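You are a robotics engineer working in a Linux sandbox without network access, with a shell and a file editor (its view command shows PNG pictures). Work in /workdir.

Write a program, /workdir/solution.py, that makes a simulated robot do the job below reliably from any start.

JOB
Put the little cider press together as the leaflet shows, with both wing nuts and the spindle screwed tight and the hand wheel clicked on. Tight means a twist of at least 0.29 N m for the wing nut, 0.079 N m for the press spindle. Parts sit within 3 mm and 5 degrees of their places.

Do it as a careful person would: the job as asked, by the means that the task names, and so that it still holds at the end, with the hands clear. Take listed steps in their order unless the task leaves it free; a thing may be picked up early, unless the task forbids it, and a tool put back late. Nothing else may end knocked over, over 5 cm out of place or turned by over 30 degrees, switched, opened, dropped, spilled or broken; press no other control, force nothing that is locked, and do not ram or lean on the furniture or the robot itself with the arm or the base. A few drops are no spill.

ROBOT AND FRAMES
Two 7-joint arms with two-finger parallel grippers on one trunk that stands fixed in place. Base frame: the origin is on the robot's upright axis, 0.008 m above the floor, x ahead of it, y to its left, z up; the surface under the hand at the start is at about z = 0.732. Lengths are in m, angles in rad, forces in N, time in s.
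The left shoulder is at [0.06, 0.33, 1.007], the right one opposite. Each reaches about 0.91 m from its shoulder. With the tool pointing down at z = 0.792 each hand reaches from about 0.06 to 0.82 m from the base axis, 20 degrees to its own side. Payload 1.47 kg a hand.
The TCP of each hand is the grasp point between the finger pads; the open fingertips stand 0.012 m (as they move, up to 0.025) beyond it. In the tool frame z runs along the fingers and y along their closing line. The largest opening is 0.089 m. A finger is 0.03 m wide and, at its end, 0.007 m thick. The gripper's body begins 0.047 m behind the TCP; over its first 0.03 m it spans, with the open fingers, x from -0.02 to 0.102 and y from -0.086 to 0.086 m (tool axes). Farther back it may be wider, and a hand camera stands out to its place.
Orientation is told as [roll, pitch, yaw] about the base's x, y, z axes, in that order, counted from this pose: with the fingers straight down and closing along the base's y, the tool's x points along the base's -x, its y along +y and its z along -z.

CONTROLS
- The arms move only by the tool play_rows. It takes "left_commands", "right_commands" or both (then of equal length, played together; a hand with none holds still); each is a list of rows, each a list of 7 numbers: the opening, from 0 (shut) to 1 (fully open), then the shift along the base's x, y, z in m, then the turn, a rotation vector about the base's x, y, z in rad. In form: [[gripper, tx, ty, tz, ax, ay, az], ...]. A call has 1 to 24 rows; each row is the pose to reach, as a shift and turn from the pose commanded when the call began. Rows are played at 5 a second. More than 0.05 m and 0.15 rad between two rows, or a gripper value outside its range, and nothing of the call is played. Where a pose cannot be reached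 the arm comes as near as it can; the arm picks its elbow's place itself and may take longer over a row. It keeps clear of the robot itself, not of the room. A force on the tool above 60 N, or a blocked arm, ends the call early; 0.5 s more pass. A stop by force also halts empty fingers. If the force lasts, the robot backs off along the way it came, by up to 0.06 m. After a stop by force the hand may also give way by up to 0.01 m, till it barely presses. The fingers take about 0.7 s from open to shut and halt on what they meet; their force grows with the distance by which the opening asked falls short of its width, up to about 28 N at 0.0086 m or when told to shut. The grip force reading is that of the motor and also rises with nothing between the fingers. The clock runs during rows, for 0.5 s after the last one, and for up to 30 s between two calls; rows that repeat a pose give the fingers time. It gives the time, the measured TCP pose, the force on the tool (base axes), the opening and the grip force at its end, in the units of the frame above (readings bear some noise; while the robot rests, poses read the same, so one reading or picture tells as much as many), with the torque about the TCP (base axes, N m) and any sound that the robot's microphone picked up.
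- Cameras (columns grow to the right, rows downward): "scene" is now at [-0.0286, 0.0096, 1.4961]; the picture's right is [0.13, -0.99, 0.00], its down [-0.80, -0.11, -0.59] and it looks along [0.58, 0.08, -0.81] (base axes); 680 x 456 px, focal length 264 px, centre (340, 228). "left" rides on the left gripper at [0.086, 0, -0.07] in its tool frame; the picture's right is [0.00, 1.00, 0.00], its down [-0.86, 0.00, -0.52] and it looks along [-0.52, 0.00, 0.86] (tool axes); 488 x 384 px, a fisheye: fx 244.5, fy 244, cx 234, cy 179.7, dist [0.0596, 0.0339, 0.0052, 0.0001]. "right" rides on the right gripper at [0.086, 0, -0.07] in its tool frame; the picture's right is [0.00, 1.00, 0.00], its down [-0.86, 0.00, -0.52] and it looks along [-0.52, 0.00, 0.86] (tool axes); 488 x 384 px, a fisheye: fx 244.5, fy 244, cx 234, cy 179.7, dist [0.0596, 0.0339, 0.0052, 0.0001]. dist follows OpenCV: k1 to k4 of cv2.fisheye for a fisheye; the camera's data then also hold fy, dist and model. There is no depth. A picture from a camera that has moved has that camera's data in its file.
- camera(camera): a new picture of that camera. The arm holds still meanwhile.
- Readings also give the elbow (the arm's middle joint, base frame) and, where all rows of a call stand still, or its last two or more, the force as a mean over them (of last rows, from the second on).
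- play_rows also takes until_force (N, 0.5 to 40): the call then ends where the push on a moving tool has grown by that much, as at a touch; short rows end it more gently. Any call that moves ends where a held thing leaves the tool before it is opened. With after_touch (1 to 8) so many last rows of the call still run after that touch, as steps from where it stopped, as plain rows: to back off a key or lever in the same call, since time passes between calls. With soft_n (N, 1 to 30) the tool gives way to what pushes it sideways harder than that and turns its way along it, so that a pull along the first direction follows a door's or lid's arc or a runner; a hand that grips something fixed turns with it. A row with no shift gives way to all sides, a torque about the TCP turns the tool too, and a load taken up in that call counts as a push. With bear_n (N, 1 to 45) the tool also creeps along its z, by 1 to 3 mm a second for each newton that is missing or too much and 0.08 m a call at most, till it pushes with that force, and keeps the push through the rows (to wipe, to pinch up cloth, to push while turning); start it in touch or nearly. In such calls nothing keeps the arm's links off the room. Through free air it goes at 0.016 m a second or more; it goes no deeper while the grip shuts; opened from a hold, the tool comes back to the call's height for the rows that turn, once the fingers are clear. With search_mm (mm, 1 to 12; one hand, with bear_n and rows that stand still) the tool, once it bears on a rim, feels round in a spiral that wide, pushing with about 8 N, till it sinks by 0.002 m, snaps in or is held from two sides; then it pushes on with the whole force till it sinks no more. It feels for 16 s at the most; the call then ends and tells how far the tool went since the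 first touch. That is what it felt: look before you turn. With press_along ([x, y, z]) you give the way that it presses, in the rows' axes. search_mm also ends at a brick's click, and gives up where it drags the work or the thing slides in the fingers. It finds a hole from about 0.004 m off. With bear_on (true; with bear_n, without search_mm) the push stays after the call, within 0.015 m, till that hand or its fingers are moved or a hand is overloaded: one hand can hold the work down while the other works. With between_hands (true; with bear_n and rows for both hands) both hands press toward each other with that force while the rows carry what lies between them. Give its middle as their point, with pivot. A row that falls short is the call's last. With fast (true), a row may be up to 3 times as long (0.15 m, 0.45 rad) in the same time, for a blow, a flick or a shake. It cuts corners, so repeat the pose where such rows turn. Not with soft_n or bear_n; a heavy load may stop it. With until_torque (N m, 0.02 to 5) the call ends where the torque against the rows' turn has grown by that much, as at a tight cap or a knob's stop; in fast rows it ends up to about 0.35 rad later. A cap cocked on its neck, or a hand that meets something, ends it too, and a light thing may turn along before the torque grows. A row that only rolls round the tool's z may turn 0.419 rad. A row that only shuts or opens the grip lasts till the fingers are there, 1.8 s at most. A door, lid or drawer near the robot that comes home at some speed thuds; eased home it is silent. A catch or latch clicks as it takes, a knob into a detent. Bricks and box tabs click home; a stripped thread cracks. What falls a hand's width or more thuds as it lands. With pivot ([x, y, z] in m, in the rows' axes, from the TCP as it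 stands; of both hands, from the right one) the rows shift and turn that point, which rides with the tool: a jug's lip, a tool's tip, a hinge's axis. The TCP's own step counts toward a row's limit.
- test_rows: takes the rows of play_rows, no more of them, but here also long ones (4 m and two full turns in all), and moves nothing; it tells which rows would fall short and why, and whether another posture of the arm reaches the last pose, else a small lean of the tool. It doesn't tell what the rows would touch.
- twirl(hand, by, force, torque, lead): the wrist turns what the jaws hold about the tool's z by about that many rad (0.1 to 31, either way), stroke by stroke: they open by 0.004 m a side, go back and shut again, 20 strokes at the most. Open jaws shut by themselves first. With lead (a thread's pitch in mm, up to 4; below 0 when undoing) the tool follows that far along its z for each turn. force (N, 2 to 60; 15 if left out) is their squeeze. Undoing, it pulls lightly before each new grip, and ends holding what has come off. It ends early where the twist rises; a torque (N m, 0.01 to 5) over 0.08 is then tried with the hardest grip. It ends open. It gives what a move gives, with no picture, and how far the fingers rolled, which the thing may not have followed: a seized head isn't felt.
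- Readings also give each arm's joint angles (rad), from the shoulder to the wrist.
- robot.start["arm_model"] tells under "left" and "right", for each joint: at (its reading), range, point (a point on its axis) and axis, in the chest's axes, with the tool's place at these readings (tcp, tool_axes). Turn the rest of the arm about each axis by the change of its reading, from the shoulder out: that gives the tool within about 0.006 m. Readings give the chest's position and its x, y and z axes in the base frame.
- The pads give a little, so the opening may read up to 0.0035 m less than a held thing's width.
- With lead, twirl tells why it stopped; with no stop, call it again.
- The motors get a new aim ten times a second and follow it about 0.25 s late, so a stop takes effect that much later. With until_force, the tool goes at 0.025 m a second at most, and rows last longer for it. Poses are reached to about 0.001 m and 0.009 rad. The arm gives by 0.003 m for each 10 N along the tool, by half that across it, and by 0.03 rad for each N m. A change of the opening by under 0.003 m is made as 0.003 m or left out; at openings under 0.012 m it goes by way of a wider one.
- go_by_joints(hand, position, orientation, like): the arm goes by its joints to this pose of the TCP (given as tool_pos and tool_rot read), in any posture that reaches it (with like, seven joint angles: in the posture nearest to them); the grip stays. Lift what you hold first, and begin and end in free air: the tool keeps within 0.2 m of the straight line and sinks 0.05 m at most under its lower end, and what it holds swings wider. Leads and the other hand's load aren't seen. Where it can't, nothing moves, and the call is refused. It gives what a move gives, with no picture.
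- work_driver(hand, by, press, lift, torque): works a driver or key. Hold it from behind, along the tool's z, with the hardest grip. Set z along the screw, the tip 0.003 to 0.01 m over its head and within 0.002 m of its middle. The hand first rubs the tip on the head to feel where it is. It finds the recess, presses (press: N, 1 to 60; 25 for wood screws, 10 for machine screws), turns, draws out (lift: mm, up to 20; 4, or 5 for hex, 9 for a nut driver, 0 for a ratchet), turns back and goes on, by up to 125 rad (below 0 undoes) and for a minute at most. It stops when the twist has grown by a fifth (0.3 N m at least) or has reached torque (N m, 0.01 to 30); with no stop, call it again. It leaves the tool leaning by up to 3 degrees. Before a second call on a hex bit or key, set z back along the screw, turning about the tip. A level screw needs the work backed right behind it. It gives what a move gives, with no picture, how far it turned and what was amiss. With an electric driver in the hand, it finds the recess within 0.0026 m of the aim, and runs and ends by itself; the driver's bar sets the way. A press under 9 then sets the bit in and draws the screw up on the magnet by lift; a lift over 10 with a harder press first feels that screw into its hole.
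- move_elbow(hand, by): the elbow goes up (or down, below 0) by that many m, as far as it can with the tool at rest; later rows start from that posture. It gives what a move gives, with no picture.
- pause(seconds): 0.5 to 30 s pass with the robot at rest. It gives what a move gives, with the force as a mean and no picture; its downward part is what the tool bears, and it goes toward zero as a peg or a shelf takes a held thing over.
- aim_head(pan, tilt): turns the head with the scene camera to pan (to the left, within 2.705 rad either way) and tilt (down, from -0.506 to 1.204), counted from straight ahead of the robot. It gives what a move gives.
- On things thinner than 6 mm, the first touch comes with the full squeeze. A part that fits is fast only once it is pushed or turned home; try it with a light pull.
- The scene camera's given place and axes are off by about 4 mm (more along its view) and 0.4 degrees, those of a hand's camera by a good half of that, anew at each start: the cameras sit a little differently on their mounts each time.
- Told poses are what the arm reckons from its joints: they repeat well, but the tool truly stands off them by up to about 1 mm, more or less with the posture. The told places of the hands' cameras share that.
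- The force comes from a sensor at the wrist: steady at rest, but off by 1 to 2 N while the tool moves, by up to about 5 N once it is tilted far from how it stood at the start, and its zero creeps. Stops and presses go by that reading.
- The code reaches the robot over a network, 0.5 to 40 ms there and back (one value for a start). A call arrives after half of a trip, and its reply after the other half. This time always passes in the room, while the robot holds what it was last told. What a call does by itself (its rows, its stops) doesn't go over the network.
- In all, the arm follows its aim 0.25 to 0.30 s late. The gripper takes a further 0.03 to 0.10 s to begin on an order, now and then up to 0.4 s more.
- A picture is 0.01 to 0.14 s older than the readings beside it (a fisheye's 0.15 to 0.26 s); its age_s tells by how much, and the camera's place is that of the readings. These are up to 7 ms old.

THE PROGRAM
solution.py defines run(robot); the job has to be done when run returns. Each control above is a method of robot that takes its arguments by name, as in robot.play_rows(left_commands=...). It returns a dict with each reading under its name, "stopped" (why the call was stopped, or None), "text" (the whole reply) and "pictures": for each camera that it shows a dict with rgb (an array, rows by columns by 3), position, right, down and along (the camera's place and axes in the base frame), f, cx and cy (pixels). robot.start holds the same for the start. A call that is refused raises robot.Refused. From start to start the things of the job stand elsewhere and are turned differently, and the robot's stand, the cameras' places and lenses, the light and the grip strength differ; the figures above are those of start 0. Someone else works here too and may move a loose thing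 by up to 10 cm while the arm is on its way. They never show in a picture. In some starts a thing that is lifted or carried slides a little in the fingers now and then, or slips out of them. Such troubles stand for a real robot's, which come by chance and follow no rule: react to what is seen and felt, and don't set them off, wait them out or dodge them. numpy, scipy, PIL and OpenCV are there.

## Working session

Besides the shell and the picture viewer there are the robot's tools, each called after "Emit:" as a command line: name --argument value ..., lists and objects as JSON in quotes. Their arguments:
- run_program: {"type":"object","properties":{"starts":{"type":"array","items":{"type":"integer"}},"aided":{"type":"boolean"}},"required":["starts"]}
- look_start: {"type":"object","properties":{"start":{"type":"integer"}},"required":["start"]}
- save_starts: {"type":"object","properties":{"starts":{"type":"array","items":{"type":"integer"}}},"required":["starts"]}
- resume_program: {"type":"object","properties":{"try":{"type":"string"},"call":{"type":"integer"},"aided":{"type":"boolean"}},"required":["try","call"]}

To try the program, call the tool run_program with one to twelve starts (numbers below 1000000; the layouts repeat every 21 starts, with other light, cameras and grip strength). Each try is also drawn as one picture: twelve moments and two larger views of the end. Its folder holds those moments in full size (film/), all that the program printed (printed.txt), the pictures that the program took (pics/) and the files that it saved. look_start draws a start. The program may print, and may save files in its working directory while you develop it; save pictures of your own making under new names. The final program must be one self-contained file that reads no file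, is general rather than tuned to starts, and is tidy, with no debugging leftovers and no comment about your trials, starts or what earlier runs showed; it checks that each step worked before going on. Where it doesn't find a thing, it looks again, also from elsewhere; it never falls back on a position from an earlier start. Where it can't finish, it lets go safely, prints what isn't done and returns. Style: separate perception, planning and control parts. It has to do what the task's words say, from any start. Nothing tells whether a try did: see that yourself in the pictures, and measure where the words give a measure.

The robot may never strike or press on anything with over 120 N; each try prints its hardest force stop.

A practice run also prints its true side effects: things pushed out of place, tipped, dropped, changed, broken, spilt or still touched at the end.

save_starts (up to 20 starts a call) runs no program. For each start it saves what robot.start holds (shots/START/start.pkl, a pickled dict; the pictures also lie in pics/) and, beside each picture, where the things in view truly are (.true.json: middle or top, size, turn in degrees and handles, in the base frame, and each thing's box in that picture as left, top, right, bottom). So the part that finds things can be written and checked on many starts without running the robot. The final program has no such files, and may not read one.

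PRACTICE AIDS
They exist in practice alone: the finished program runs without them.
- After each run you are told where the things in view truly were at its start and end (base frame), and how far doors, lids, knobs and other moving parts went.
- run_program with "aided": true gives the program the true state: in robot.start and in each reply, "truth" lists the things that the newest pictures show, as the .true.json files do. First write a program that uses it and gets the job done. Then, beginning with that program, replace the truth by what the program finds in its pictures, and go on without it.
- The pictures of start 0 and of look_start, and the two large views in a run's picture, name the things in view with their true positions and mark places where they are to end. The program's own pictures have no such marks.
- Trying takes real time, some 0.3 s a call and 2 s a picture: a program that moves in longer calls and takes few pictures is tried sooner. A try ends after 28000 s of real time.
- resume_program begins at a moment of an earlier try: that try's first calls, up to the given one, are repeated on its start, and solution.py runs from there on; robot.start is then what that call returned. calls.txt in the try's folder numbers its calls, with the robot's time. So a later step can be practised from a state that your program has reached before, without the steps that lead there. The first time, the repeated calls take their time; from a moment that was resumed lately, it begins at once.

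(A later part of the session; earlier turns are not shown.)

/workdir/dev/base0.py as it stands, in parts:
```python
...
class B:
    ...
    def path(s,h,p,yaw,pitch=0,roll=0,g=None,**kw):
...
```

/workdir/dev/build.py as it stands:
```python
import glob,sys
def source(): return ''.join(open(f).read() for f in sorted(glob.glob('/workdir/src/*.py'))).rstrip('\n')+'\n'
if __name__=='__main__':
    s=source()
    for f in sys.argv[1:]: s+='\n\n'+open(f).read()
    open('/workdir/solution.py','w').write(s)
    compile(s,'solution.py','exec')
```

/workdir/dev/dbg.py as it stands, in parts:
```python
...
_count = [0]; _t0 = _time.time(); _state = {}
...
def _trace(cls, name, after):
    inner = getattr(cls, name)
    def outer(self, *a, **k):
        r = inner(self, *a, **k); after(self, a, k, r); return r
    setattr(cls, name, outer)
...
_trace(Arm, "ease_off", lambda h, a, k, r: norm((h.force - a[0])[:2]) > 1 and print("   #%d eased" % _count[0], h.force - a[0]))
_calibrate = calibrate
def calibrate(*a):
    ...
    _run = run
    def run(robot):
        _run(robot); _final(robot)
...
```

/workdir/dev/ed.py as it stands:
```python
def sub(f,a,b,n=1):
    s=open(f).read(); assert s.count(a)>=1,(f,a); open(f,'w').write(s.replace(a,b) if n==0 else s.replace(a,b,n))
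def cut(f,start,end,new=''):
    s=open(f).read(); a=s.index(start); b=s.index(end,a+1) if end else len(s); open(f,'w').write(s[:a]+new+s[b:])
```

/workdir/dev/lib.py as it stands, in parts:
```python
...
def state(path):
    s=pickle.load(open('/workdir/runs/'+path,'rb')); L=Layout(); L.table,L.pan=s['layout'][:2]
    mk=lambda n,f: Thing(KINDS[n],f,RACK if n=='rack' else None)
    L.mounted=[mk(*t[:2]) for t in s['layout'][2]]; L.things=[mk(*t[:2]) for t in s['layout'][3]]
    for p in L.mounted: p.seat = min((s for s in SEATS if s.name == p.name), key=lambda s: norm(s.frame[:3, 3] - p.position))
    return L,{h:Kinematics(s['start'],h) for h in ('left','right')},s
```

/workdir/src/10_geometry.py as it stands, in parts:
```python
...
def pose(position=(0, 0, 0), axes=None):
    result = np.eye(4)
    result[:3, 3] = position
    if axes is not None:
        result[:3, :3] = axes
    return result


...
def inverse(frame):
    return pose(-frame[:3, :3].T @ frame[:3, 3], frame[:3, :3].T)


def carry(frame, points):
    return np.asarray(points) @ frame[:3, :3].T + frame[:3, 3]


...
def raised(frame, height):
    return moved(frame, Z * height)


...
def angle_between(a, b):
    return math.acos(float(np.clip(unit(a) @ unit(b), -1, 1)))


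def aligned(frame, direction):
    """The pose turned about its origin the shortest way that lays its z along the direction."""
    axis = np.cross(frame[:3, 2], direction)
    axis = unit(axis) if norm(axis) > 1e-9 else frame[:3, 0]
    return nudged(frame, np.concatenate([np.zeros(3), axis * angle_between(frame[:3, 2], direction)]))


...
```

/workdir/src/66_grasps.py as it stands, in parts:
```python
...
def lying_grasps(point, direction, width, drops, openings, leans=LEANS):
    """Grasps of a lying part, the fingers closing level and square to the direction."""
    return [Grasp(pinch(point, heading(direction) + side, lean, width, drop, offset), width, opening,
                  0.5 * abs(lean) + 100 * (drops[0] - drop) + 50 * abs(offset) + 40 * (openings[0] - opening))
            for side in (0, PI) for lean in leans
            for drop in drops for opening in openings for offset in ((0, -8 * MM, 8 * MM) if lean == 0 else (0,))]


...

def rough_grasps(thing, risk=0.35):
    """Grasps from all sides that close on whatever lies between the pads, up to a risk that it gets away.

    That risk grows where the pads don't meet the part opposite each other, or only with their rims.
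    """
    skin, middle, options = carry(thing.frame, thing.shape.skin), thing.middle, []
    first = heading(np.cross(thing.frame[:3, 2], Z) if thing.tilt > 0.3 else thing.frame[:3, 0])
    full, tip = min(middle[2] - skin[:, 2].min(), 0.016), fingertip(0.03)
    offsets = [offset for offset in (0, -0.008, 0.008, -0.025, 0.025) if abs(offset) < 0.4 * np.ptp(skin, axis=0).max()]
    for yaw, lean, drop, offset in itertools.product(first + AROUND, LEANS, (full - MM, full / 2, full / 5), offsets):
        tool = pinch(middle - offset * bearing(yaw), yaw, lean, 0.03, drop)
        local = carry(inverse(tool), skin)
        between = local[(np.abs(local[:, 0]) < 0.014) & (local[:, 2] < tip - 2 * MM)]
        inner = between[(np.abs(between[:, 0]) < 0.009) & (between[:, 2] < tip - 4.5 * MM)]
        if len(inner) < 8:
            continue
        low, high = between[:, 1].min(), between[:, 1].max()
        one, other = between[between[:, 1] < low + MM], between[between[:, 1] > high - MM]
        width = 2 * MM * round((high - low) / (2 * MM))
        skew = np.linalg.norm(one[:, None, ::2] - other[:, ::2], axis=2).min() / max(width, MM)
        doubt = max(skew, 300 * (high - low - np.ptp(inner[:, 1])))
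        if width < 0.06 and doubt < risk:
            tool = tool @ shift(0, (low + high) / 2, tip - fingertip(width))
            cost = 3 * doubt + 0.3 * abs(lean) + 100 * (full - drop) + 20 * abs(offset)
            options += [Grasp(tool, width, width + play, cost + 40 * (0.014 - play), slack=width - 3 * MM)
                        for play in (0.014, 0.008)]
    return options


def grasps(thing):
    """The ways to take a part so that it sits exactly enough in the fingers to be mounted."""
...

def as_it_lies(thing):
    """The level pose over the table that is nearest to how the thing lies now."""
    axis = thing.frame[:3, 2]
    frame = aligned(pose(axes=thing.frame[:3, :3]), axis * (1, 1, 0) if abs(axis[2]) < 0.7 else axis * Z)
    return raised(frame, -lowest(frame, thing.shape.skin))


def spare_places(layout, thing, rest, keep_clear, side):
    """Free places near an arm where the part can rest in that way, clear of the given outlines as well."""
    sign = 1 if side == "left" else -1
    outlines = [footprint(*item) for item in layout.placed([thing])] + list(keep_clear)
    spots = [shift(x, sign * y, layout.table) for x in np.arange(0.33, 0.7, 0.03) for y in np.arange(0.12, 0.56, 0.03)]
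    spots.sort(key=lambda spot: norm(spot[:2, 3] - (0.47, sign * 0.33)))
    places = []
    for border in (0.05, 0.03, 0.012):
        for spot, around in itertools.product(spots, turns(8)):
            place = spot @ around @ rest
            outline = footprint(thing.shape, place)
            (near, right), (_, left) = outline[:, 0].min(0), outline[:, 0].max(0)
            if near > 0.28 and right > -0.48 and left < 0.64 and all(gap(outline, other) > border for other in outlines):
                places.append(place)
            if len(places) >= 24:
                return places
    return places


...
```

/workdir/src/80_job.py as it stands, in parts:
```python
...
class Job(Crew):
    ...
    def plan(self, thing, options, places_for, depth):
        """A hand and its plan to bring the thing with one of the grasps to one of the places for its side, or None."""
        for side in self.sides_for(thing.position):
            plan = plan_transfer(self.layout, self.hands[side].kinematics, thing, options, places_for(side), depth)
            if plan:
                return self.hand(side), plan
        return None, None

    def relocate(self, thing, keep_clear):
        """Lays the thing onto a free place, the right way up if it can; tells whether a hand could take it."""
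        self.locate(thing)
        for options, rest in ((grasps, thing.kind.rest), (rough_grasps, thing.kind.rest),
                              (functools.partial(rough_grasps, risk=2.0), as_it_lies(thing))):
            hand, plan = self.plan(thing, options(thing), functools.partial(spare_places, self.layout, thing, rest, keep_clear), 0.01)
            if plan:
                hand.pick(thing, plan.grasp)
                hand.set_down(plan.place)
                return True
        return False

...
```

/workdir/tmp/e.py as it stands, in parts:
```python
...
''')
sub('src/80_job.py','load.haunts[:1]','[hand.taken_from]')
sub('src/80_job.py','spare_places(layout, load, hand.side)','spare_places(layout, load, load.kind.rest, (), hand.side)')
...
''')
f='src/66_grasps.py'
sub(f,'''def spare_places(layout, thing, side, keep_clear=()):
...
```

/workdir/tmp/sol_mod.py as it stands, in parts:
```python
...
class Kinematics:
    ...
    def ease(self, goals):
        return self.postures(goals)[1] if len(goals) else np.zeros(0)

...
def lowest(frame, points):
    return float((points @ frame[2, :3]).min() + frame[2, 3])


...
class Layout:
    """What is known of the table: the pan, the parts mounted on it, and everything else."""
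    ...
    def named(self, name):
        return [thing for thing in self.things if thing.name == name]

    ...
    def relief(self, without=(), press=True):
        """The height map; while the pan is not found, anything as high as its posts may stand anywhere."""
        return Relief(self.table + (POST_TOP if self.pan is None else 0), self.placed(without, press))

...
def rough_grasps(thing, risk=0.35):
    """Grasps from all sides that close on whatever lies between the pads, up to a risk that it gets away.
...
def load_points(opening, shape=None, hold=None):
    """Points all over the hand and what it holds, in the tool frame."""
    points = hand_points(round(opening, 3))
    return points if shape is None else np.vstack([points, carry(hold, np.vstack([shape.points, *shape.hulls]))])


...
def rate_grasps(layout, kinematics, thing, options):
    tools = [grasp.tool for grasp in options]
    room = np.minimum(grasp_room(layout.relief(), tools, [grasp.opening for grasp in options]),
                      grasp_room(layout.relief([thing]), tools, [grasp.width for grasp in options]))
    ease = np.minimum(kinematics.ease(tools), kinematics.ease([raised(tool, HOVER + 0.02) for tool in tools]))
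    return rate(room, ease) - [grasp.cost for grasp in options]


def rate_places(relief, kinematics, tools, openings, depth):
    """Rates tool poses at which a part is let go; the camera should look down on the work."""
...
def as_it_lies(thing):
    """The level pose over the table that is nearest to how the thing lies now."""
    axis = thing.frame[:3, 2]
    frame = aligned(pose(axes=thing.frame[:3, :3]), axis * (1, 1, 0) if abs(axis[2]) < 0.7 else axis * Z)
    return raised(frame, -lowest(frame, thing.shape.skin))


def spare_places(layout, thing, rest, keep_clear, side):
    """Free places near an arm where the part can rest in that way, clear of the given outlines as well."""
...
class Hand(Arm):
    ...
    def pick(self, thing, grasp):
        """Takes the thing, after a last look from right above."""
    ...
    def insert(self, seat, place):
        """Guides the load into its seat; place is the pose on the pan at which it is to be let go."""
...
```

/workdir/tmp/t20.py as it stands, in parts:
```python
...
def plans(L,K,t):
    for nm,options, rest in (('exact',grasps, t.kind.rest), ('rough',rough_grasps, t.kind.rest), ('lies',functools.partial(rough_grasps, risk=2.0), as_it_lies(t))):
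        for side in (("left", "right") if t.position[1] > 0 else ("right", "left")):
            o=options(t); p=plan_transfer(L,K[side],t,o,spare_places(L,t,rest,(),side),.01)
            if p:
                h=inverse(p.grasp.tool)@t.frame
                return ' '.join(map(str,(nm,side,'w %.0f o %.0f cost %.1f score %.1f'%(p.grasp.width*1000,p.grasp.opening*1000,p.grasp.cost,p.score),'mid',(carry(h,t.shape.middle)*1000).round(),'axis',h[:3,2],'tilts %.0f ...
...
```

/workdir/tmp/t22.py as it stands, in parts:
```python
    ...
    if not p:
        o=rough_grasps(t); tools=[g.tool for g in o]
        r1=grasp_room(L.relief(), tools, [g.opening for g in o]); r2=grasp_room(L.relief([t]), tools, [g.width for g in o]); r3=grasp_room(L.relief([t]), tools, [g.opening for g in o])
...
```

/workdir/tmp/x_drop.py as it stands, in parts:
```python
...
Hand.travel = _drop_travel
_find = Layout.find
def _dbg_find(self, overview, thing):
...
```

```bash
cd /workdir && cat > tmp/t23.py <<'EOF'
import sys; sys.path.insert(0,'/workdir/tmp'); sys.path.insert(0,'/workdir/dev')
from t22 import *
L,K,s=state('032_start39/state0746.pk'); t=L.named('nut')[0]; k=K['right']
print([(x.name,(x.position*1000).round()) for x in L.things])
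o=rough_grasps(t,2.0); sc=rate_grasps(L,k,t,o); print(len(o),(sc>-9).sum())
for i in np.argsort(-sc)[:10]:
    g=o[i]; print('%.1f'%sc[i],g.width,g.opening,'%.1f'%g.cost,g.tool[:3,1],g.tool[:3,2],k.ease([g.tool,raised(g.tool,.06),raised(g.tool,.1)]))
pl=spare_places(L,t,as_it_lies(t),(),'right'); print(len(pl), as_it_lies(t))
g=o[int(np.argmax(sc))]
tools=[p@inverse(t.frame)@g.tool for p in pl]
print(rate_places(L.relief([t]),k,tools,[g.release]*len(tools),.01), k.ease(tools), [round(lowest(x,load_points(g.release))-L.table,4) for x in tools[:2]])
EOF
python3 tmp/t23.py
```

```text
[('leaflet', array([844., 192., 738.])), ('rack', array([687., 491., 738.])), ('board', array([ 724., -161.,  738.])), ('wheel', array([ 922., -285.,  737.])), ('spindle', array([636., -79., 751.])), ('nut', array([ 786., -206.,  751.]))]
2152 122
-0.2 0.018000000000000002 0.032 1.7 [ 0.26 -0.97  0.  ] [ 0.14  0.04 -0.99] [0.33 0.3  0.23]
-0.2 0.02 0.034 1.6 [ 0.26 -0.97  0.  ] [ 0.14  0.04 -0.99] [0.26 0.22 0.15]
-0.4 0.02 0.034 2.2 [ 0.26 -0.97  0.  ] [ 0.29  0.08 -0.96] [0.42 0.52 0.59]
-0.6 0.02 0.028 2.4 [ 0.26 -0.97  0.  ] [ 0.29  0.08 -0.96] [0.42 0.52 0.59]
-0.8 0.02 0.028 1.9 [ 0.26 -0.97  0.  ] [ 0.14  0.04 -0.99] [0.26 0.22 0.15]
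-0.8 0.018000000000000002 0.032 2.6 [ 0.26 -0.97  0.  ] [ 0.29  0.08 -0.96] [0.43 0.54 0.57]
-1.1 0.02 0.034 2.5 [ 0.26 -0.97  0.  ] [ 0.42  0.11 -0.9 ] [0.13 0.23 0.31]
-1.1 0.02 0.034 2.0 [ 0.5  -0.87  0.  ] [ 0.26  0.15 -0.96] [0.47 0.57 0.54]
-1.1 0.018000000000000002 0.032 2.9 [-0. -1.  0.] [ 0.15 -0.   -0.99] [0.33 0.3  0.24]
-1.3 0.02 0.028 2.2 [ 0.5  -0.87  0.  ] [ 0.26  0.15 -0.96] [0.47 0.57 0.54]
24 [[-1.   -0.    0.    0.  ]
 [ 0.    0.    1.    0.  ]
 [-0.    1.   -0.    0.01]
 [ 0.    0.    0.    1.  ]]
[-97.5 -97.5 -97.5 -97.5 -97.5 -97.5 -97.5 -97.5 -97.5 -97.5 -97.5 -97.5 -97.5 -97.5 -97.5 -97.5 -97.5 -97.5 -97.5 -97.5 -97.5 -97.5 -97.5 -97.5] [ 0.49  0.86  0.99  0.58  0.24  0.04 -0.75  0.07  0.48  0.82  0.98  0.6   0.28  0.09 -0.81  0.08  0.52  0.88  0.95  0.55  0.21  0.03 -0.76  0.11] [np.float64(-0.0062), np.float64(-0.0062)]
```

```bash
cd /workdir && python3 - <<'EOF'
import sys; sys.path.insert(0,'dev')
from ed import *
cut('src/66_grasps.py','def as_it_lies(thing):','def spare_places(','''def ways_to_move(thing):
    """Sets of grasps, each with the pose over the table in which to leave the thing; the best come first."""
    yield grasps(thing), thing.kind.rest
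    yield rough_grasps(thing, 0.35), thing.kind.rest
    risky, unturned, axis = rough_grasps(thing, 2.0), pose(axes=thing.frame[:3, :3]), thing.frame[:3, 2]
    for frame in (aligned(unturned, axis * (1, 1, 0) if abs(axis[2]) < 0.7 else axis * Z), unturned):
        yield risky, raised(frame, -lowest(frame, thing.shape.skin))


''')
sub('src/66_grasps.py','def rough_grasps(thing, risk=0.35):','def rough_grasps(thing, risk):')
cut('src/80_job.py','        for options, rest in ((grasps, thing','            if plan:\n                hand.pick(thing, plan.grasp)\n                hand.set_down','''        for options, rest in ways_to_move(thing):
            places_for = functools.partial(spare_places, self.layout, thing, rest, keep_clear)
            hand, plan = self.plan(thing, options, places_for, 0.01)
''')
cut('tmp/t20.py',"    for nm,options, rest in","        for side in","    for nm,(o, rest) in enumerate(ways_to_move(t)):\n")
sub('tmp/t20.py',"o=options(t); ","")
sub('tmp/t22.py',"o=rough_grasps(t);","o=rough_grasps(t,2);")
EOF
python3 tmp/t22.py; cat src/52_hunt.py
```

```text
034_start35:v0233l [551.15 184.57  18.69] x [ 0.39 -0.91 -0.15] z [0.92 0.4  0.01] 1 left w 10 o 24 cost 0.7 score 4.3 mid [ 2. -2. 16.] axis [ 0.89 -0.   -0.45] tilts 26 63 0.8s
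034_start35:v0301l [605.32 204.52   7.29] x [ 0.08  0.01 -1.  ] z [0.02 1.   0.01] 1 left w 26 o 40 cost 0.4 score 5.0 mid [ 9.  0. 21.] axis [ 0.95 -0.   -0.3 ] tilts 17 72 0.7s
034_start35:v0366l [454.64 174.35  13.35] x [-0.03  1.   -0.01] z [1.   0.03 0.01] 2 left w 10 o 24 cost 0.6 score 4.6 mid [25.  0. 12.] axis [ 1.   -0.   -0.01] tilts 0 1 1.9s
034_start37:v0216l [443.2  134.02  98.04] x [0.97 0.24 0.1 ] z [-0.08 -0.1   0.99] 1 left w 12 o 26 cost 2.8 score 1.9 mid [ 9. -2. 37.] axis [ 0.47 -0.08 -0.88] tilts 34 29 0.6s
034_start40:v0152l [687.96 127.72  12.74] x [-0.21 -0.94 -0.25] z [-0.98  0.21  0.01] 1 right w 10 o 24 cost 2.2 score 2.6 mid [ 5.  3. 26.] axis [ 0.89 -0.   -0.45] tilts 26 63 2.3s
034_start42:v0195l [548.57  75.05  47.48] x [-0.05 -0.12  0.99] z [0.33 0.93 0.13] 1 left w 26 o 34 cost 1.3 score 3.8 mid [-12.   0.  23.] axis [1.   0.   0.02] tilts 9 91 0.5s
034_start43:v0152l [654.76 268.51  46.74] x [-0.22  0.94 -0.25] z [0.56 0.33 0.76] 2 left w 14 o 28 cost 2.9 score 2.6 mid [25.  0. 15.] axis [ 0.74 -0.17 -0.66] tilts 9 49 1.4s
034_start45:v0117l [603.37 120.58   6.6 ] x [ 0.09 -0.07 -0.99] z [0.65 0.76 0.  ] 2 left w 26 o 34 cost 0.9 score 3.8 mid [-16.  -1.  19.] axis [-0.99  0.   -0.15] tilts 9 9 0.9s
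034_start45:v0169l [719.4  344.8  205.96] x [1. 0. 0.] z [0. 0. 1.] 1 left w 26 o 40 cost 0.1 score 5.8 mid [ 0.  0. 12.] axis [ 0.15  0.   -0.99] tilts 9 9 1.0s
nut39 [ 785.88 -195.69    6.5 ] x [-1.  0. -0.] z [ 0.    0.87 -0.5 ] 3 right w 18 o 32 cost 1.7 score 3.7 mid [-5. -4. 25.] axis [ 0.15 -0.84  0.53] tilts 9 9 2.0s
def colour_of(view, shape, frame):
    """The logarithm of the colour in which the picture shows a thing."""
    points = carry(frame, shape.core)
    shown = view.shows(points)
    pixels = view.project(points[shown] if shown.any() else points)
    return np.median(np.log(np.abs(view.sample(view.rgb, pixels[None])[0]) + 10), axis=0)


@functools.lru_cache(maxsize=None)
def aspects(shape, count=26):
    """Directions all round a shape, and for each a few edge points seen from there, with a step along their edges."""
    directions = Rotation.random(300, random_state=0).apply(Z)
    samples = []
    for eye in shape.middle + 0.28 * directions:
        points = shape.seen_from(eye)
        shown = np.nonzero(~shape.hides(points, eye))[0]
        shown = shown[np.linspace(0, len(shown) - 1, count).astype(int)]
        samples.append(np.vstack([points[shown], points[shown] + MM * shape.tangents[shown]]) - shape.middle)
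    return directions, np.array(samples)


class Clues:
    """What a picture shows of a missing part: its colour and edges, where no known thing accounts for them."""

    BINS = 12

    def __init__(self, view, colour, known, fellows):
        self.view = view
        image = np.log(cv2.GaussianBlur(view.rgb, (0, 0), 0.8) + 10)
        self.likeness = np.exp(-100 * (image - colour).var(2) - 1.2 * (image - colour).mean(2) ** 2)
        share = np.ones_like(self.likeness)
        for hull in fellows.hulls:
            cv2.fillConvexPoly(share, cv2.convexHull(np.round(view.project(hull)).astype(np.int32)), 0.3)
        self.likeness *= cv2.erode(share, np.ones((3, 3)))
        slope = np.sum((cv2.Sobel(image, -1, 1, 0) + 1j * cv2.Sobel(image, -1, 0, 1)) ** 2, axis=2)
        strength = np.abs(slope) / (np.abs(slope) + 8 * np.median(np.abs(slope)) + 0.02)
        turned = np.angle(-slope) - (np.arange(self.BINS) * 2 * PI / self.BINS)[:, None, None]
        edges = strength * np.maximum(np.cos(turned), 0) ** 4
        points = known.seen_from(view.eye)
        shown = ~known.hides(points, view.eye) & view.shows(points)
        explained = np.zeros(edges.shape, bool)
        explained[self._index(view.project(points[shown]), view.project((points + MM * known.tangents)[shown]))] = True
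        edges[ndimage.maximum_filter(explained, (3, 7, 7), mode=("wrap", "nearest", "nearest"))] = 0
        self.edges = {reach: ndimage.gaussian_filter(ndimage.maximum_filter(edges, (1, reach, reach)), (0, reach / 4, reach / 4))
                      for reach in (3, 5, 9)}

    def _index(self, pixels, ahead=None):
        """The rows and columns of the pixels, after the bins of the directions in which their edges run."""
        height, width = self.likeness.shape
        cells = np.clip(np.round(pixels), 0, (width - 1, height - 1)).astype(int)
        if ahead is None:
            return cells[..., 1], cells[..., 0]
        way = ahead - pixels
        bins = np.round(np.arctan2(way[..., 1], way[..., 0]) * self.BINS / PI).astype(int) % self.BINS
        return bins, cells[..., 1], cells[..., 0]

    def colour_scores(self, places):
        return self.likeness[self._index(self.view.project(places))].mean(1) * self.view.shows(places.mean(1), True)

    def edge_scores(self, shape, axes, middles, reach):
        directions, samples = aspects(shape)
        nearest = np.argmax(((self.view.eye - middles)[:, None] @ axes)[:, 0] @ directions.T, axis=1)
        pixels = self.view.project(samples[nearest] @ axes.transpose(0, 2, 1) + middles[:, None])
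        return self.edges[reach][self._index(*np.split(pixels, 2, axis=1))].mean(1)


class Hunt:
    """The search for a part that may lie in any way: many poses are drawn, and the likeliest are improved."""

    def __init__(self, views, thing, known, fellows, relief):
        self.kind, self.shape, self.relief = thing.kind, thing.shape, relief
        self.clues = [Clues(view, thing.colour, known, fellows) for view in views]
        self.dice = np.random.default_rng(0)

    def scores(self, axes, middles, reach):
        """From 0 to 1, how well the pictures bear out each pose, allowing edges to be off by about reach pixels."""
        places = (self.shape.core - self.shape.middle) @ axes.transpose(0, 2, 1) + middles[:, None]
        scores = np.array([clues.colour_scores(places) for clues in self.clues])
        scores *= np.mean(places[..., 2] > self.relief.heights(places) - 4 * MM, axis=1) ** 2
        likely = np.sort(scores, axis=0)[-3:].mean(0) > 0.12
        scores = np.sqrt(scores) * likely
        scores[:, likely] *= [clues.edge_scores(self.shape, axes[likely], middles[likely], reach) for clues in self.clues]
        return np.sort(scores, axis=0)[-3:].mean(0)

    def draw(self, low, high, count):
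        """Poses between two corners on the table, half of them level and none upside down, whose lowest points rest on something."""
        dice, faces = self.dice, np.array([self.kind.rest, *self.kind.faces])[:, :3, :3]
        level = Rotation.from_rotvec(dice.uniform(-PI, PI, (count // 2, 1)) * Z).as_matrix() @ dice.choice(faces, count // 2)
        axes = np.concatenate([level, Rotation.random(count // 2, random_state=dice).as_matrix()])
        axes[axes[:, 2, 2] < -0.55] *= (1, -1, -1)
        middles = np.hstack([dice.uniform(low, high, (count, 2)), np.zeros((count, 1))])
        floors = self.relief.heights(middles + (axes @ dice.choice(self.shape.core - self.shape.middle, count)[..., None])[..., 0])
        middles[:, 2] = floors - (axes[:, 2] @ (np.vstack(self.shape.hulls) - self.shape.middle).T).min(1)
        return axes, middles

    def improve(self, axes, middles, reach, step):
        """For each pose the best of it and some others close by."""
        radius = np.linalg.norm(self.shape.core - self.shape.middle, axis=1).max()
        changes = self.dice.normal(0, step, (len(axes), 30, 6)) * (self.dice.random((len(axes), 30, 6)) < 0.4)
        changes[:, 0] = 0
        changes[:, 20:] *= 4
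        middles = middles[:, None] + changes[..., :3] @ axes.transpose(0, 2, 1)
        axes = axes[:, None] @ Rotation.from_rotvec(changes[..., 3:].reshape(-1, 3) / radius).as_matrix().reshape(-1, 30, 3, 3)
        scores = self.scores(axes.reshape(-1, 3, 3), middles.reshape(-1, 3), reach).reshape(-1, 30)
        best = np.arange(len(axes)), scores.argmax(1)
        return axes[best], middles[best], scores[best]

    def run(self, low, high):
        """The likeliest pose between two corners on the table, and its score."""
        lots = [self.draw(low, high, 20000) for _ in range(math.ceil(30 * np.prod(np.subtract(high, low)) ** 0.5))]
        scores = np.concatenate([self.scores(*lot, 9) for lot in lots])
        axes, middles = (np.concatenate(column) for column in zip(*lots))
        for count, reach, step in [(600, 9, 3 * MM)] * 2 + [(300, 9, 3 * MM)] * 3 + [(150, 5, 2 * MM)] * 4 + [(80, 3, MM)] * 5:
            best = np.argsort(-scores)[:count]
            axes, middles, scores = self.improve(axes[best], middles[best], reach, step)
        best = np.argmax(scores)
        return pose(middles[best], axes[best]) @ pose(-self.shape.middle), scores[best]
```

```bash
cd /workdir && python3 - <<'EOF'
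import sys; sys.path.insert(0,'dev')
from ed import *
cut('tmp/x_drop.py','_find = Layout.find','def run(robot):','')
sub('dev/dbg.py','_calibrate = calibrate','''_hunt = Layout.hunt
def _dbg_hunt(self, views, thing, low, high):
    f, s = _hunt(self, views, thing, low, high); tags = [getattr(v, "tag", "?") for v in views]
    _pk.dump((tags, (low, high), thing.name, thing.colour, [self.table, self.pan, [(t.name, t.frame) for t in self.mounted], [(t.name, t.frame) for t in self.things if t is not thing and not t.lost]]), open("finds.pk", "ab"))
    _pk.dump(("hunt", tags, thing.name, None, f, s), open("fits.pk", "ab"))
    print("   hunt", thing.name, *tags, "%.2f" % s, (carry(f, thing.shape.middle) * 1000).round(), "tilt %.0f" % np.degrees(angle_between(f[:3, 2], Z)))
    return f, s
Layout.hunt = _dbg_hunt
_trace(Hand, "set_down", lambda h, a, k, r: print("   #%d set down at" % _count[0], a[0][:3, 3] * 1000))
_calibrate = calibrate''')
EOF
python3 dev/build.py dev/dbg.py; cp -r src tmp/src_035
```

```text
(no output)
```

Emit:
run_program --starts '[39,46,47,48,49,50,51,52]' --aided true

```text
start 39: the program ran to its end; ended at 2281 s after 1158 calls; force stops 0; side effects: none; picture: runs/035_start39/film.png
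truly, at the start (base frame, m): press pan middle [0.621, 0.151, 0.844], turned -81.0 degrees; oak stave middle [0.635, 0.586, 0.798], turned -77.0 degrees; oak stave middle [0.69, 0.599, 0.798], turned -77.0 degrees; oak stave middle [0.645, 0.545, 0.798], turned -77.0 degrees; oak stave middle [0.699, 0.558, 0.798], turned -77.0 degrees; oak stave middle [0.654, 0.504, 0.798], turned -77.0 degrees; oak stave middle [0.709, 0.517, 0.798], turned -77.0 degrees; oak stave middle [0.663, 0.463, 0.798], turned -77.0 degrees; oak stave middle [0.718, 0.476, 0.798], turned -77.0 degrees; oak stave middle [0.673, 0.422, 0.798], turned -77.0 degrees; oak stave middle [0.727, 0.435, 0.798], turned -77.0 degrees; oak stave middle [0.682, 0.381, 0.798], turned -77.0 degrees; oak stave middle [0.737, 0.394, 0.798], turned -77.0 degrees; drain plate middle [0.437, 0.594, 0.748], turned 107.0 degrees; basket hoop middle [0.527, 0.407, 0.748], turned -70.0 degrees; press ram middle [0.777, -0.037, 0.797], turned -71.0 degrees
truly, at the end (base frame, m): press pan middle [0.436, 0.087, 0.844], turned -80.0 degrees; oak stave middle [0.485, 0.142, 0.818], turned -125.0 degrees; oak stave middle [0.513, 0.083, 0.818], turned 176.0 degrees; oak stave middle [0.476, 0.029, 0.818], turned 115.0 degrees; oak stave middle [0.508, 0.117, 0.818], turned 25.0 degrees; oak stave middle [0.453, 0.154, 0.818], turned -94.0 degrees; oak stave middle [0.502, 0.051, 0.818], turned -35.0 degrees; oak stave middle [0.42, 0.148, 0.818], turned -65.0 degrees; oak stave middle [0.409, 0.034, 0.818], turned -125.0 degrees; oak stave middle [0.442, 0.023, 0.818], turned -95.0 degrees; oak stave middle [0.381, 0.094, 0.818], turned -5.0 degrees; oak stave middle [0.393, 0.126, 0.818], turned 145.0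 degrees; oak stave middle [0.388, 0.06, 0.818], turned -155.0 degrees; basket hoop middle [0.448, 0.089, 0.86], turned -133.0 degrees; press ram middle [0.448, 0.088, 0.833], turned 29.0 degrees; press crossbar middle [0.448, 0.088, 0.927], turned -79.0 degrees
ow r -0.08
Not done: mounting the nut; screwing the nut tight; mounting the spindle; screwing the spindle tight; mounting the wheel; clicking the wheel on.
FINAL [] 12 hoop [  0.1   0.7 122. ] 0 ram [ 1.1  0.5 95. ] 0 crossbar [  1.1   0.5 189. ] 0
................................................................................................................................................................................................................................................................................................................................................................................................................................................................................................................................................................................................................................................................................................................................................................................................................................................................................................................................................................................................................................................................................................................................................................................................................................................................................................................................................................................................................................................................................................................................................................................................................................................................................................................................................................................................................................................................................................................................................................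..........................................................................................................................................................................................................................................................................................................................................................................

start 46: the program ran to its end; ended at 2016 s after 984 calls; force stops 0; side effects: none; picture: runs/035_start46/film.png
truly, at the start (base frame, m): press pan middle [0.639, 0.069, 0.849], turned -90.0 degrees; oak stave middle [0.63, 0.466, 0.803], turned -70.0 degrees; oak stave middle [0.683, 0.485, 0.803], turned -70.0 degrees; oak stave middle [0.645, 0.426, 0.803], turned -70.0 degrees; oak stave middle [0.697, 0.445, 0.803], turned -70.0 degrees; oak stave middle [0.659, 0.387, 0.803], turned -70.0 degrees; oak stave middle [0.711, 0.406, 0.803], turned -70.0 degrees; oak stave middle [0.673, 0.347, 0.803], turned -70.0 degrees; oak stave middle [0.726, 0.366, 0.803], turned -70.0 degrees; oak stave middle [0.687, 0.308, 0.803], turned -70.0 degrees; oak stave middle [0.74, 0.327, 0.803], turned -70.0 degrees; oak stave middle [0.701, 0.268, 0.803], turned -70.0 degrees; oak stave middle [0.754, 0.287, 0.803], turned -70.0 degrees; drain plate middle [0.403, 0.537, 0.753], turned -102.0 degrees; basket hoop middle [0.495, 0.36, 0.753], turned 105.0 degrees; press ram middle [0.622, -0.158, 0.802], turned -93.0 degrees
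truly, at the end (base frame, m): press pan middle [0.466, 0.042, 0.849], turned -88.0 degrees; oak stave middle [0.457, 0.105, 0.823], turned -73.0 degrees; oak stave middle [0.521, 0.091, 0.823], turned -133.0 degrees; oak stave middle [0.492, 0.107, 0.823], turned -103.0 degrees; oak stave middle [0.525, -0.002, 0.823], turned -43.0 degrees; oak stave middle [0.463, -0.022, 0.823], turned -103.0 degrees; oak stave middle [0.413, 0.056, 0.823], turned -13.0 degrees; oak stave middle [0.497, -0.02, 0.823], turned 108.0 degrees; oak stave middle [0.54, 0.062, 0.823], turned 17.0 degrees; oak stave middle [0.428, 0.087, 0.823], turned 137.0 degrees; oak stave middle [0.414, 0.023, 0.823], turned -163.0 degrees; oak stave middle [0.433, -0.007, 0.823], turned -133.0 degrees; oak stave middle [0.541, 0.028, 0.823], turned 167.0 degrees; drain plate middle [0.477, 0.042, 0.783], turned 36.0 degrees; basket hoop middle [0.477, 0.042, 0.865], turned 122.0 degrees; press ram middle [0.476, 0.042, 0.838], turned -1.0 degrees
976 clicking the wheel on t=1996 real=2108
   #978 lower 3N left -1.0 dxy [-0.3  0.1] F [ 2.1 -1.  -0.4]
   #980 r ! heard: snap
The cider press is put together.
FINAL [] 12 plate [ 0.4 -0.5 40. ] 0 hoop [  0.4  -0.5 122. ] 0 ram [ 0.3 -1.5 95. ] 0
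..........................................................................................................................................................................................................................................................................................................................................................................................................................................................................................................................................................................................................................................................................................................................................................................................................................................................................................................................................................................................................................................................................................................................................................................................................................................................................................................................................................................................................................................................................................................................................................................................................................................................................................................................................................................................................................................................................................................................................................................................................................................................................................................................................................................................................................................................................................................................................

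start 47: the program ran to its end; ended at 1845 s after 909 calls; force stops 0; side effects: none; picture: runs/035_start47/film.png
truly, at the start (base frame, m): press pan middle [0.653, 0.019, 0.84], turned -82.0 degrees; oak stave middle [0.629, 0.418, 0.794], turned -67.0 degrees; oak stave middle [0.681, 0.44, 0.794], turned -67.0 degrees; oak stave middle [0.646, 0.379, 0.794], turned -67.0 degrees; oak stave middle [0.697, 0.401, 0.794], turned -67.0 degrees; oak stave middle [0.662, 0.34, 0.794], turned -67.0 degrees; oak stave middle [0.714, 0.362, 0.794], turned -67.0 degrees; oak stave middle [0.678, 0.302, 0.794], turned -67.0 degrees; oak stave middle [0.73, 0.323, 0.794], turned -67.0 degrees; oak stave middle [0.695, 0.263, 0.794], turned -67.0 degrees; oak stave middle [0.746, 0.285, 0.794], turned -67.0 degrees; oak stave middle [0.711, 0.224, 0.794], turned -67.0 degrees; oak stave middle [0.762, 0.246, 0.794], turned -67.0 degrees; drain plate middle [0.361, 0.418, 0.744], turned 26.0 degrees; basket hoop middle [0.393, 0.194, 0.744], turned 97.0 degrees; press ram middle [0.717, -0.175, 0.793], turned -80.0 degrees
truly, at the end (base frame, m): press pan middle [0.544, 0.038, 0.84], turned -82.0 degrees; oak stave middle [0.531, 0.1, 0.814], turned -67.0 degrees; oak stave middle [0.503, 0.079, 0.814], turned 143.0 degrees; oak stave middle [0.564, 0.105, 0.814], turned -97.0 degrees; oak stave middle [0.516, -0.013, 0.814], turned -127.0 degrees; oak stave middle [0.548, -0.026, 0.814], turned -97.0 degrees; oak stave middle [0.608, 0.0, 0.814], turned -37.0 degrees; oak stave middle [0.582, -0.021, 0.814], turned 113.0 degrees; oak stave middle [0.616, 0.065, 0.814], turned 23.0 degrees; oak stave middle [0.596, 0.092, 0.814], turned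 -127.0 degrees; oak stave middle [0.495, 0.013, 0.814], turned -157.0 degrees; oak stave middle [0.49, 0.047, 0.814], turned 173.0 degrees; oak stave middle [0.622, 0.031, 0.814], turned -7.0 degrees; basket hoop middle [0.556, 0.039, 0.856], turned -90.0 degrees; press ram middle [0.556, 0.04, 0.829], turned -86.0 degrees; press crossbar middle [0.556, 0.039, 0.923], turned 98.0 degrees
 clicking the wheel on t=1822 real=2134
   #901 lower 3N left 0.1 dxy [0.1 0.3] F [ 0.1 -0.3  0.6]
   #905 r ! heard: snap
The cider press is put together.
FINAL [] 12 hoop [  0.7   0.5 122. ] 0 ram [-0.3  0.7 95. ] 0 crossbar [  0.7   0.5 189. ] 0
...............................................................................................................................................................................................................................................................................................................................................................................................................................................................................................................................................................................................................................................................................................................................................................................................................................................................................................................................................................................................................................................................................................................................................................................................................................................................................................................................................................................................................................................................................................................................................................................................................................................................................................................................................................................................................................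...........................................................................................................................................................................................................................................................................................................................................................................................................................................................................................................

start 48: the program ran to its end; ended at 1854 s after 930 calls; force stops 0; side effects: none; picture: runs/035_start48/film.png
truly, at the start (base frame, m): press pan middle [0.577, 0.092, 0.841], turned -93.0 degrees; oak stave middle [0.732, 0.464, 0.795], turned -97.0 degrees; oak stave middle [0.787, 0.456, 0.795], turned -97.0 degrees; oak stave middle [0.726, 0.422, 0.795], turned -97.0 degrees; oak stave middle [0.782, 0.415, 0.795], turned -97.0 degrees; oak stave middle [0.721, 0.38, 0.795], turned -97.0 degrees; oak stave middle [0.777, 0.373, 0.795], turned -97.0 degrees; oak stave middle [0.716, 0.339, 0.795], turned -97.0 degrees; oak stave middle [0.771, 0.331, 0.795], turned -97.0 degrees; oak stave middle [0.711, 0.297, 0.795], turned -97.0 degrees; oak stave middle [0.766, 0.29, 0.795], turned -97.0 degrees; oak stave middle [0.705, 0.255, 0.795], turned -97.0 degrees; oak stave middle [0.761, 0.248, 0.795], turned -97.0 degrees; drain plate middle [0.624, 0.574, 0.745], turned -79.0 degrees; basket hoop middle [0.497, 0.341, 0.745], turned -111.0 degrees; press ram middle [0.596, -0.128, 0.794], turned -87.0 degrees
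truly, at the end (base frame, m): press pan middle [0.47, 0.051, 0.841], turned -93.0 degrees; oak stave middle [0.53, 0.094, 0.815], turned -138.0 degrees; oak stave middle [0.544, 0.029, 0.815], turned -18.0 degrees; oak stave middle [0.437, 0.099, 0.815], turned 132.0 degrees; oak stave middle [0.417, 0.037, 0.815], turned -168.0 degrees; oak stave middle [0.495, -0.014, 0.815], turned 102.0 degrees; oak stave middle [0.546, 0.064, 0.815], turned -168.0 degrees; oak stave middle [0.461, -0.012, 0.815], turned -108.0 degrees; oak stave middle [0.419, 0.07, 0.815], turned -18.0 degrees; oak stave middle [0.502, 0.112, 0.815], turned -109.0 degrees; oak stave middle [0.526, 0.001, 0.815], turned -48.0 degrees; oak stave middle [0.468, 0.115, 0.815], turned -78.0 degrees; oak stave middle [0.432, 0.006, 0.815], turned -138.0 degrees; drain plate middle [0.482, 0.049, 0.775], turned -127.0 degrees; basket hoop middle [0.481, 0.051, 0.857], turned -128.0 degrees; press ram middle [0.481, 0.05, 0.83], turned 0.0 degrees
920 clicking the wheel on t=1832 real=2185
   #922 lower 3N left -0.8 dxy [ 0.1 -0.3] F [-1.1  0.8  1. ]
   #926 r ! heard: snap
The cider press is put together.
FINAL [] 12 plate [ 1.4  0.6 40. ] 0 hoop [ -0.6  -0.5 122. ] 0 ram [ 0.4 -0.5 95. ] 0
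..........................................................................................................................................................................................................................................................................................................................................................................................................................................................................................................................................................................................................................................................................................................................................................................................................................................................................................................................................................................................................................................................................................................................................................................................................................................................................................................................................................................................................................................................................................................................................................................................................................................................................................................................................................................................................................................................................................................................................................................................................................................................................................................................................................................................................................................................................................................................................

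start 49: the program ran to its end; ended at 2344 s after 1154 calls; force stops 0; side effects: none; picture: runs/035_start49/film.png
truly, at the start (base frame, m): press pan middle [0.601, 0.14, 0.848], turned -87.0 degrees; oak stave middle [0.68, 0.531, 0.802], turned -96.0 degrees; oak stave middle [0.735, 0.525, 0.802], turned -96.0 degrees; oak stave middle [0.675, 0.489, 0.802], turned -96.0 degrees; oak stave middle [0.731, 0.483, 0.802], turned -96.0 degrees; oak stave middle [0.67, 0.448, 0.802], turned -96.0 degrees; oak stave middle [0.726, 0.442, 0.802], turned -96.0 degrees; oak stave middle [0.666, 0.406, 0.802], turned -96.0 degrees; oak stave middle [0.721, 0.4, 0.802], turned -96.0 degrees; oak stave middle [0.661, 0.364, 0.802], turned -96.0 degrees; oak stave middle [0.717, 0.358, 0.802], turned -96.0 degrees; oak stave middle [0.656, 0.323, 0.802], turned -96.0 degrees; oak stave middle [0.712, 0.316, 0.802], turned -96.0 degrees; drain plate middle [0.522, 0.624, 0.752], turned -9.0 degrees; basket hoop middle [0.497, 0.401, 0.752], turned -55.0 degrees; press ram middle [0.634, -0.059, 0.801], turned -92.0 degrees
truly, at the end (base frame, m): press pan middle [0.387, 0.171, 0.848], turned -161.0 degrees; oak stave middle [0.45, 0.131, 0.822], turned 154.0 degrees; oak stave middle [0.395, 0.094, 0.822], turned -86.0 degrees; oak stave middle [0.42, 0.218, 0.822], turned 64.0 degrees; oak stave middle [0.354, 0.215, 0.822], turned 124.0 degrees; oak stave middle [0.336, 0.123, 0.822], turned 34.0 degrees; oak stave middle [0.427, 0.105, 0.822], turned -56.0 degrees; oak stave middle [0.324, 0.156, 0.822], turned -176.0 degrees; oak stave middle [0.387, 0.226, 0.822], turned -86.0 degrees; oak stave middle [0.456, 0.165, 0.822], turned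 -176.0 degrees; oak stave middle [0.361, 0.101, 0.822], turned -116.0 degrees; oak stave middle [0.446, 0.196, 0.822], turned -146.0 degrees; oak stave middle [0.332, 0.189, 0.822], turned 154.0 degrees; basket hoop middle [0.391, 0.161, 0.864], turned 9.0 degrees; press ram middle [0.39, 0.163, 0.837], turned -74.0 degrees; press crossbar middle [0.391, 0.16, 0.931], turned -161.0 degrees
the pan is not where it was.
Not done: screwing the nut tight; mounting the spindle; screwing the spindle tight; mounting the wheel; clicking the wheel on.
FINAL [] 12 hoop [ -0.5  -0.7 122. ] 0 ram [-0.2 -3.  95. ] 0 crossbar [ -0.2   0.2 189. ] 0
.............................................................................................................................................................................................................................................................................................................................................................................................................................................................................................................................................................................................................................................................................................................................................................................................................................................................................................................................................................................................................................................................................................................................................................................................................................................................................................................................................................................................................................................................................................................................................................................................................................................................................................................................................................................................................................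.............................................................................................................................................................................................................................................................................................................................................................................................................................................................................................................

start 50: the program ran to its end; ended at 2117 s after 1001 calls; force stops 0; side effects: none; picture: runs/035_start50/film.png
truly, at the start (base frame, m): press pan middle [0.509, -0.037, 0.851], turned 86.0 degrees; oak stave middle [0.706, 0.342, 0.805], turned -97.0 degrees; oak stave middle [0.761, 0.336, 0.805], turned -97.0 degrees; oak stave middle [0.701, 0.301, 0.805], turned -97.0 degrees; oak stave middle [0.756, 0.294, 0.805], turned -97.0 degrees; oak stave middle [0.696, 0.259, 0.805], turned -97.0 degrees; oak stave middle [0.752, 0.252, 0.805], turned -97.0 degrees; oak stave middle [0.691, 0.217, 0.805], turned -97.0 degrees; oak stave middle [0.747, 0.211, 0.805], turned -97.0 degrees; oak stave middle [0.686, 0.175, 0.805], turned -97.0 degrees; oak stave middle [0.742, 0.169, 0.805], turned -97.0 degrees; oak stave middle [0.682, 0.134, 0.805], turned -97.0 degrees; oak stave middle [0.737, 0.127, 0.805], turned -97.0 degrees; drain plate middle [0.435, 0.396, 0.755], turned -81.0 degrees; basket hoop middle [0.526, 0.204, 0.755], turned -92.0 degrees; press ram middle [0.609, -0.243, 0.804], turned -93.0 degrees
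truly, at the end (base frame, m): press pan middle [0.509, -0.037, 0.851], turned 86.0 degrees; oak stave middle [0.454, 0.013, 0.825], turned 132.0 degrees; oak stave middle [0.433, -0.05, 0.825], turned -168.0 degrees; oak stave middle [0.477, -0.099, 0.825], turned -109.0 degrees; oak stave middle [0.435, -0.015, 0.825], turned -18.0 degrees; oak stave middle [0.485, 0.028, 0.825], turned -79.0 degrees; oak stave middle [0.448, -0.081, 0.825], turned -139.0 degrees; oak stave middle [0.519, 0.026, 0.825], turned -109.0 degrees; oak stave middle [0.542, -0.086, 0.825], turned -49.0 degrees; oak stave middle [0.511, -0.102, 0.825], turned 101.0 degrees; oak stave middle [0.563, -0.024, 0.825], turned 11.0 degrees; oak stave middle [0.547, 0.007, 0.825], turned -139.0 degrees; oak stave middle [0.561, -0.057, 0.825], turned 161.0 degrees; basket hoop middle [0.497, -0.037, 0.867], turned 70.0 degrees; press ram middle [0.499, -0.037, 0.84], turned 41.0 degrees; press crossbar middle [0.497, -0.037, 0.934], turned -94.0 degrees
 0.5 -0.6]
Trouble: the spindle is not where it was.
Not done: mounting the spindle; screwing the spindle tight; mounting the wheel; clicking the wheel on.
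FINAL [] 12 hoop [ -0.8   0.5 122. ] 0 ram [-0.7 -1.5 95. ] 0 crossbar [ -0.8   0.5 189. ] 0
..........................................................................................................................................................................................................................................................................................................................................................................................................................................................................................................................................................................................................................................................................................................................................................................................................................................................................................................................................................................................................................................................................................................................................................................................................................................................................................................................................................................................................................................................................................................................................................................................................................................................................................................................................................................................................................................................................................................................................................................................................................................................................................................................................................................................................................................................................................................................................

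start 51: the program ran to its end; ended at 1907 s after 933 calls; force stops 0; side effects: none; picture: runs/035_start51/film.png
truly, at the start (base frame, m): press pan middle [0.607, 0.048, 0.838], turned -85.0 degrees; oak stave middle [0.674, 0.478, 0.792], turned -91.0 degrees; oak stave middle [0.73, 0.477, 0.792], turned -91.0 degrees; oak stave middle [0.673, 0.436, 0.792], turned -91.0 degrees; oak stave middle [0.729, 0.435, 0.792], turned -91.0 degrees; oak stave middle [0.673, 0.394, 0.792], turned -91.0 degrees; oak stave middle [0.729, 0.393, 0.792], turned -91.0 degrees; oak stave middle [0.672, 0.352, 0.792], turned -91.0 degrees; oak stave middle [0.728, 0.351, 0.792], turned -91.0 degrees; oak stave middle [0.671, 0.31, 0.792], turned -91.0 degrees; oak stave middle [0.727, 0.309, 0.792], turned -91.0 degrees; oak stave middle [0.671, 0.268, 0.792], turned -91.0 degrees; oak stave middle [0.727, 0.267, 0.792], turned -91.0 degrees; drain plate middle [0.362, 0.476, 0.742], turned -66.0 degrees; basket hoop middle [0.47, 0.292, 0.742], turned -179.0 degrees; press ram middle [0.644, -0.148, 0.791], turned -83.0 degrees
truly, at the end (base frame, m): press pan middle [0.499, 0.015, 0.838], turned -86.0 degrees; oak stave middle [0.553, 0.066, 0.812], turned -131.0 degrees; oak stave middle [0.574, 0.003, 0.812], turned -11.0 degrees; oak stave middle [0.46, 0.059, 0.812], turned 139.0 degrees; oak stave middle [0.447, -0.006, 0.812], turned -161.0 degrees; oak stave middle [0.532, -0.046, 0.812], turned 109.0 degrees; oak stave middle [0.572, 0.038, 0.812], turned 19.0 degrees; oak stave middle [0.523, 0.081, 0.812], turned -101.0 degrees; oak stave middle [0.56, -0.027, 0.812], turned -41.0 degrees; oak stave middle [0.489, 0.079, 0.812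], turned -71.0 degrees; oak stave middle [0.467, -0.034, 0.812], turned -131.0 degrees; oak stave middle [0.498, -0.049, 0.812], turned -101.0 degrees; oak stave middle [0.445, 0.029, 0.812], turned -11.0 degrees; drain plate middle [0.51, 0.015, 0.772], turned 73.0 degrees; basket hoop middle [0.51, 0.016, 0.854], turned -11.0 degrees; press ram middle [0.511, 0.017, 0.827], turned -110.0 degrees
925 clicking the wheel on t=1888 real=2230
   #927 lower 3N left -1.2 dxy [-0.2  0.5] F [ 1.  -0.8  1.7]
   #929 r ! heard: snap
The cider press is put together.
FINAL [] 12 plate [ 0.8 -0.5 40. ] 0 hoop [ -0.2  -0.5 122. ] 0 ram [-1.2  0.6 95. ] 0
.....................................................................................................................................................................................................................................................................................................................................................................................................................................................................................................................................................................................................................................................................................................................................................................................................................................................................................................................................................................................................................................................................................................................................................................................................................................................................................................................................................................................................................................................................................................................................................................................................................................................................................................................................................................................................................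.....................................................................................................................................................................................................................................................................................................................................................................................................................................................................................................................

start 52: the program ran to its end; ended at 2049 s after 1036 calls; force stops 0; side effects: none; picture: runs/035_start52/film.png
truly, at the start (base frame, m): press pan middle [0.585, 0.089, 0.842], turned -93.0 degrees; oak stave middle [0.673, 0.478, 0.796], turned -93.0 degrees; oak stave middle [0.729, 0.475, 0.796], turned -93.0 degrees; oak stave middle [0.671, 0.436, 0.796], turned -93.0 degrees; oak stave middle [0.727, 0.433, 0.796], turned -93.0 degrees; oak stave middle [0.669, 0.394, 0.796], turned -93.0 degrees; oak stave middle [0.725, 0.391, 0.796], turned -93.0 degrees; oak stave middle [0.667, 0.352, 0.796], turned -93.0 degrees; oak stave middle [0.723, 0.349, 0.796], turned -93.0 degrees; oak stave middle [0.665, 0.31, 0.796], turned -93.0 degrees; oak stave middle [0.721, 0.307, 0.796], turned -93.0 degrees; oak stave middle [0.663, 0.268, 0.796], turned -93.0 degrees; oak stave middle [0.719, 0.265, 0.796], turned -93.0 degrees; drain plate middle [0.544, 0.519, 0.746], turned 159.0 degrees; basket hoop middle [0.532, 0.324, 0.746], turned -90.0 degrees; press ram middle [0.378, -0.192, 0.795], turned 63.0 degrees
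truly, at the end (base frame, m): press pan middle [0.499, 0.019, 0.842], turned -91.0 degrees; oak stave middle [0.557, 0.065, 0.816], turned -136.0 degrees; oak stave middle [0.574, 0.001, 0.816], turned 164.0 degrees; oak stave middle [0.464, 0.066, 0.816], turned 135.0 degrees; oak stave middle [0.446, 0.003, 0.816], turned -166.0 degrees; oak stave middle [0.526, -0.044, 0.816], turned 104.0 degrees; oak stave middle [0.574, 0.036, 0.816], turned 14.0 degrees; oak stave middle [0.493, -0.044, 0.816], turned -106.0 degrees; oak stave middle [0.446, 0.037, 0.816], turned -15.0 degrees; oak stave middle [0.494, 0.083, 0.816], turned -76.0 degrees; oak stave middle [0.463, -0.026, 0.816], turned -136.0 degrees; oak stave middle [0.528, 0.082, 0.816], turned -105.0 degrees; oak stave middle [0.556, -0.027, 0.816], turned -46.0 degrees; basket hoop middle [0.51, 0.02, 0.858], turned 73.0 degrees; press ram middle [0.51, 0.019, 0.831], turned 154.0 degrees; press crossbar middle [0.51, 0.019, 0.925], turned -91.0 degrees
030 clicking the wheel on t=2034 real=2453
   #1032 lower 3N left -0.5 dxy [0.1 0.3] F [-0.4 -1.   0. ]
   #1033 r ! heard: snap
The cider press is put together.
FINAL [] 12 plate [-0.2 -0.5 40. ] 0 hoop [ -1.2  -0.5 122. ] 0 ram [-0.2 -0.5 95. ] 0
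..........................................................................................................................................................................................................................................................................................................................................................................................................................................................................................................................................................................................................................................................................................................................................................................................................................................................................................................................................................................................................................................................................................................................................................................................................................................................................................................................................................................................................................................................................................................................................................................................................................................................................................................................................................................................................................................................................................................................................................................................................................................................................................................................................................................................................................................................................................................................................
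```

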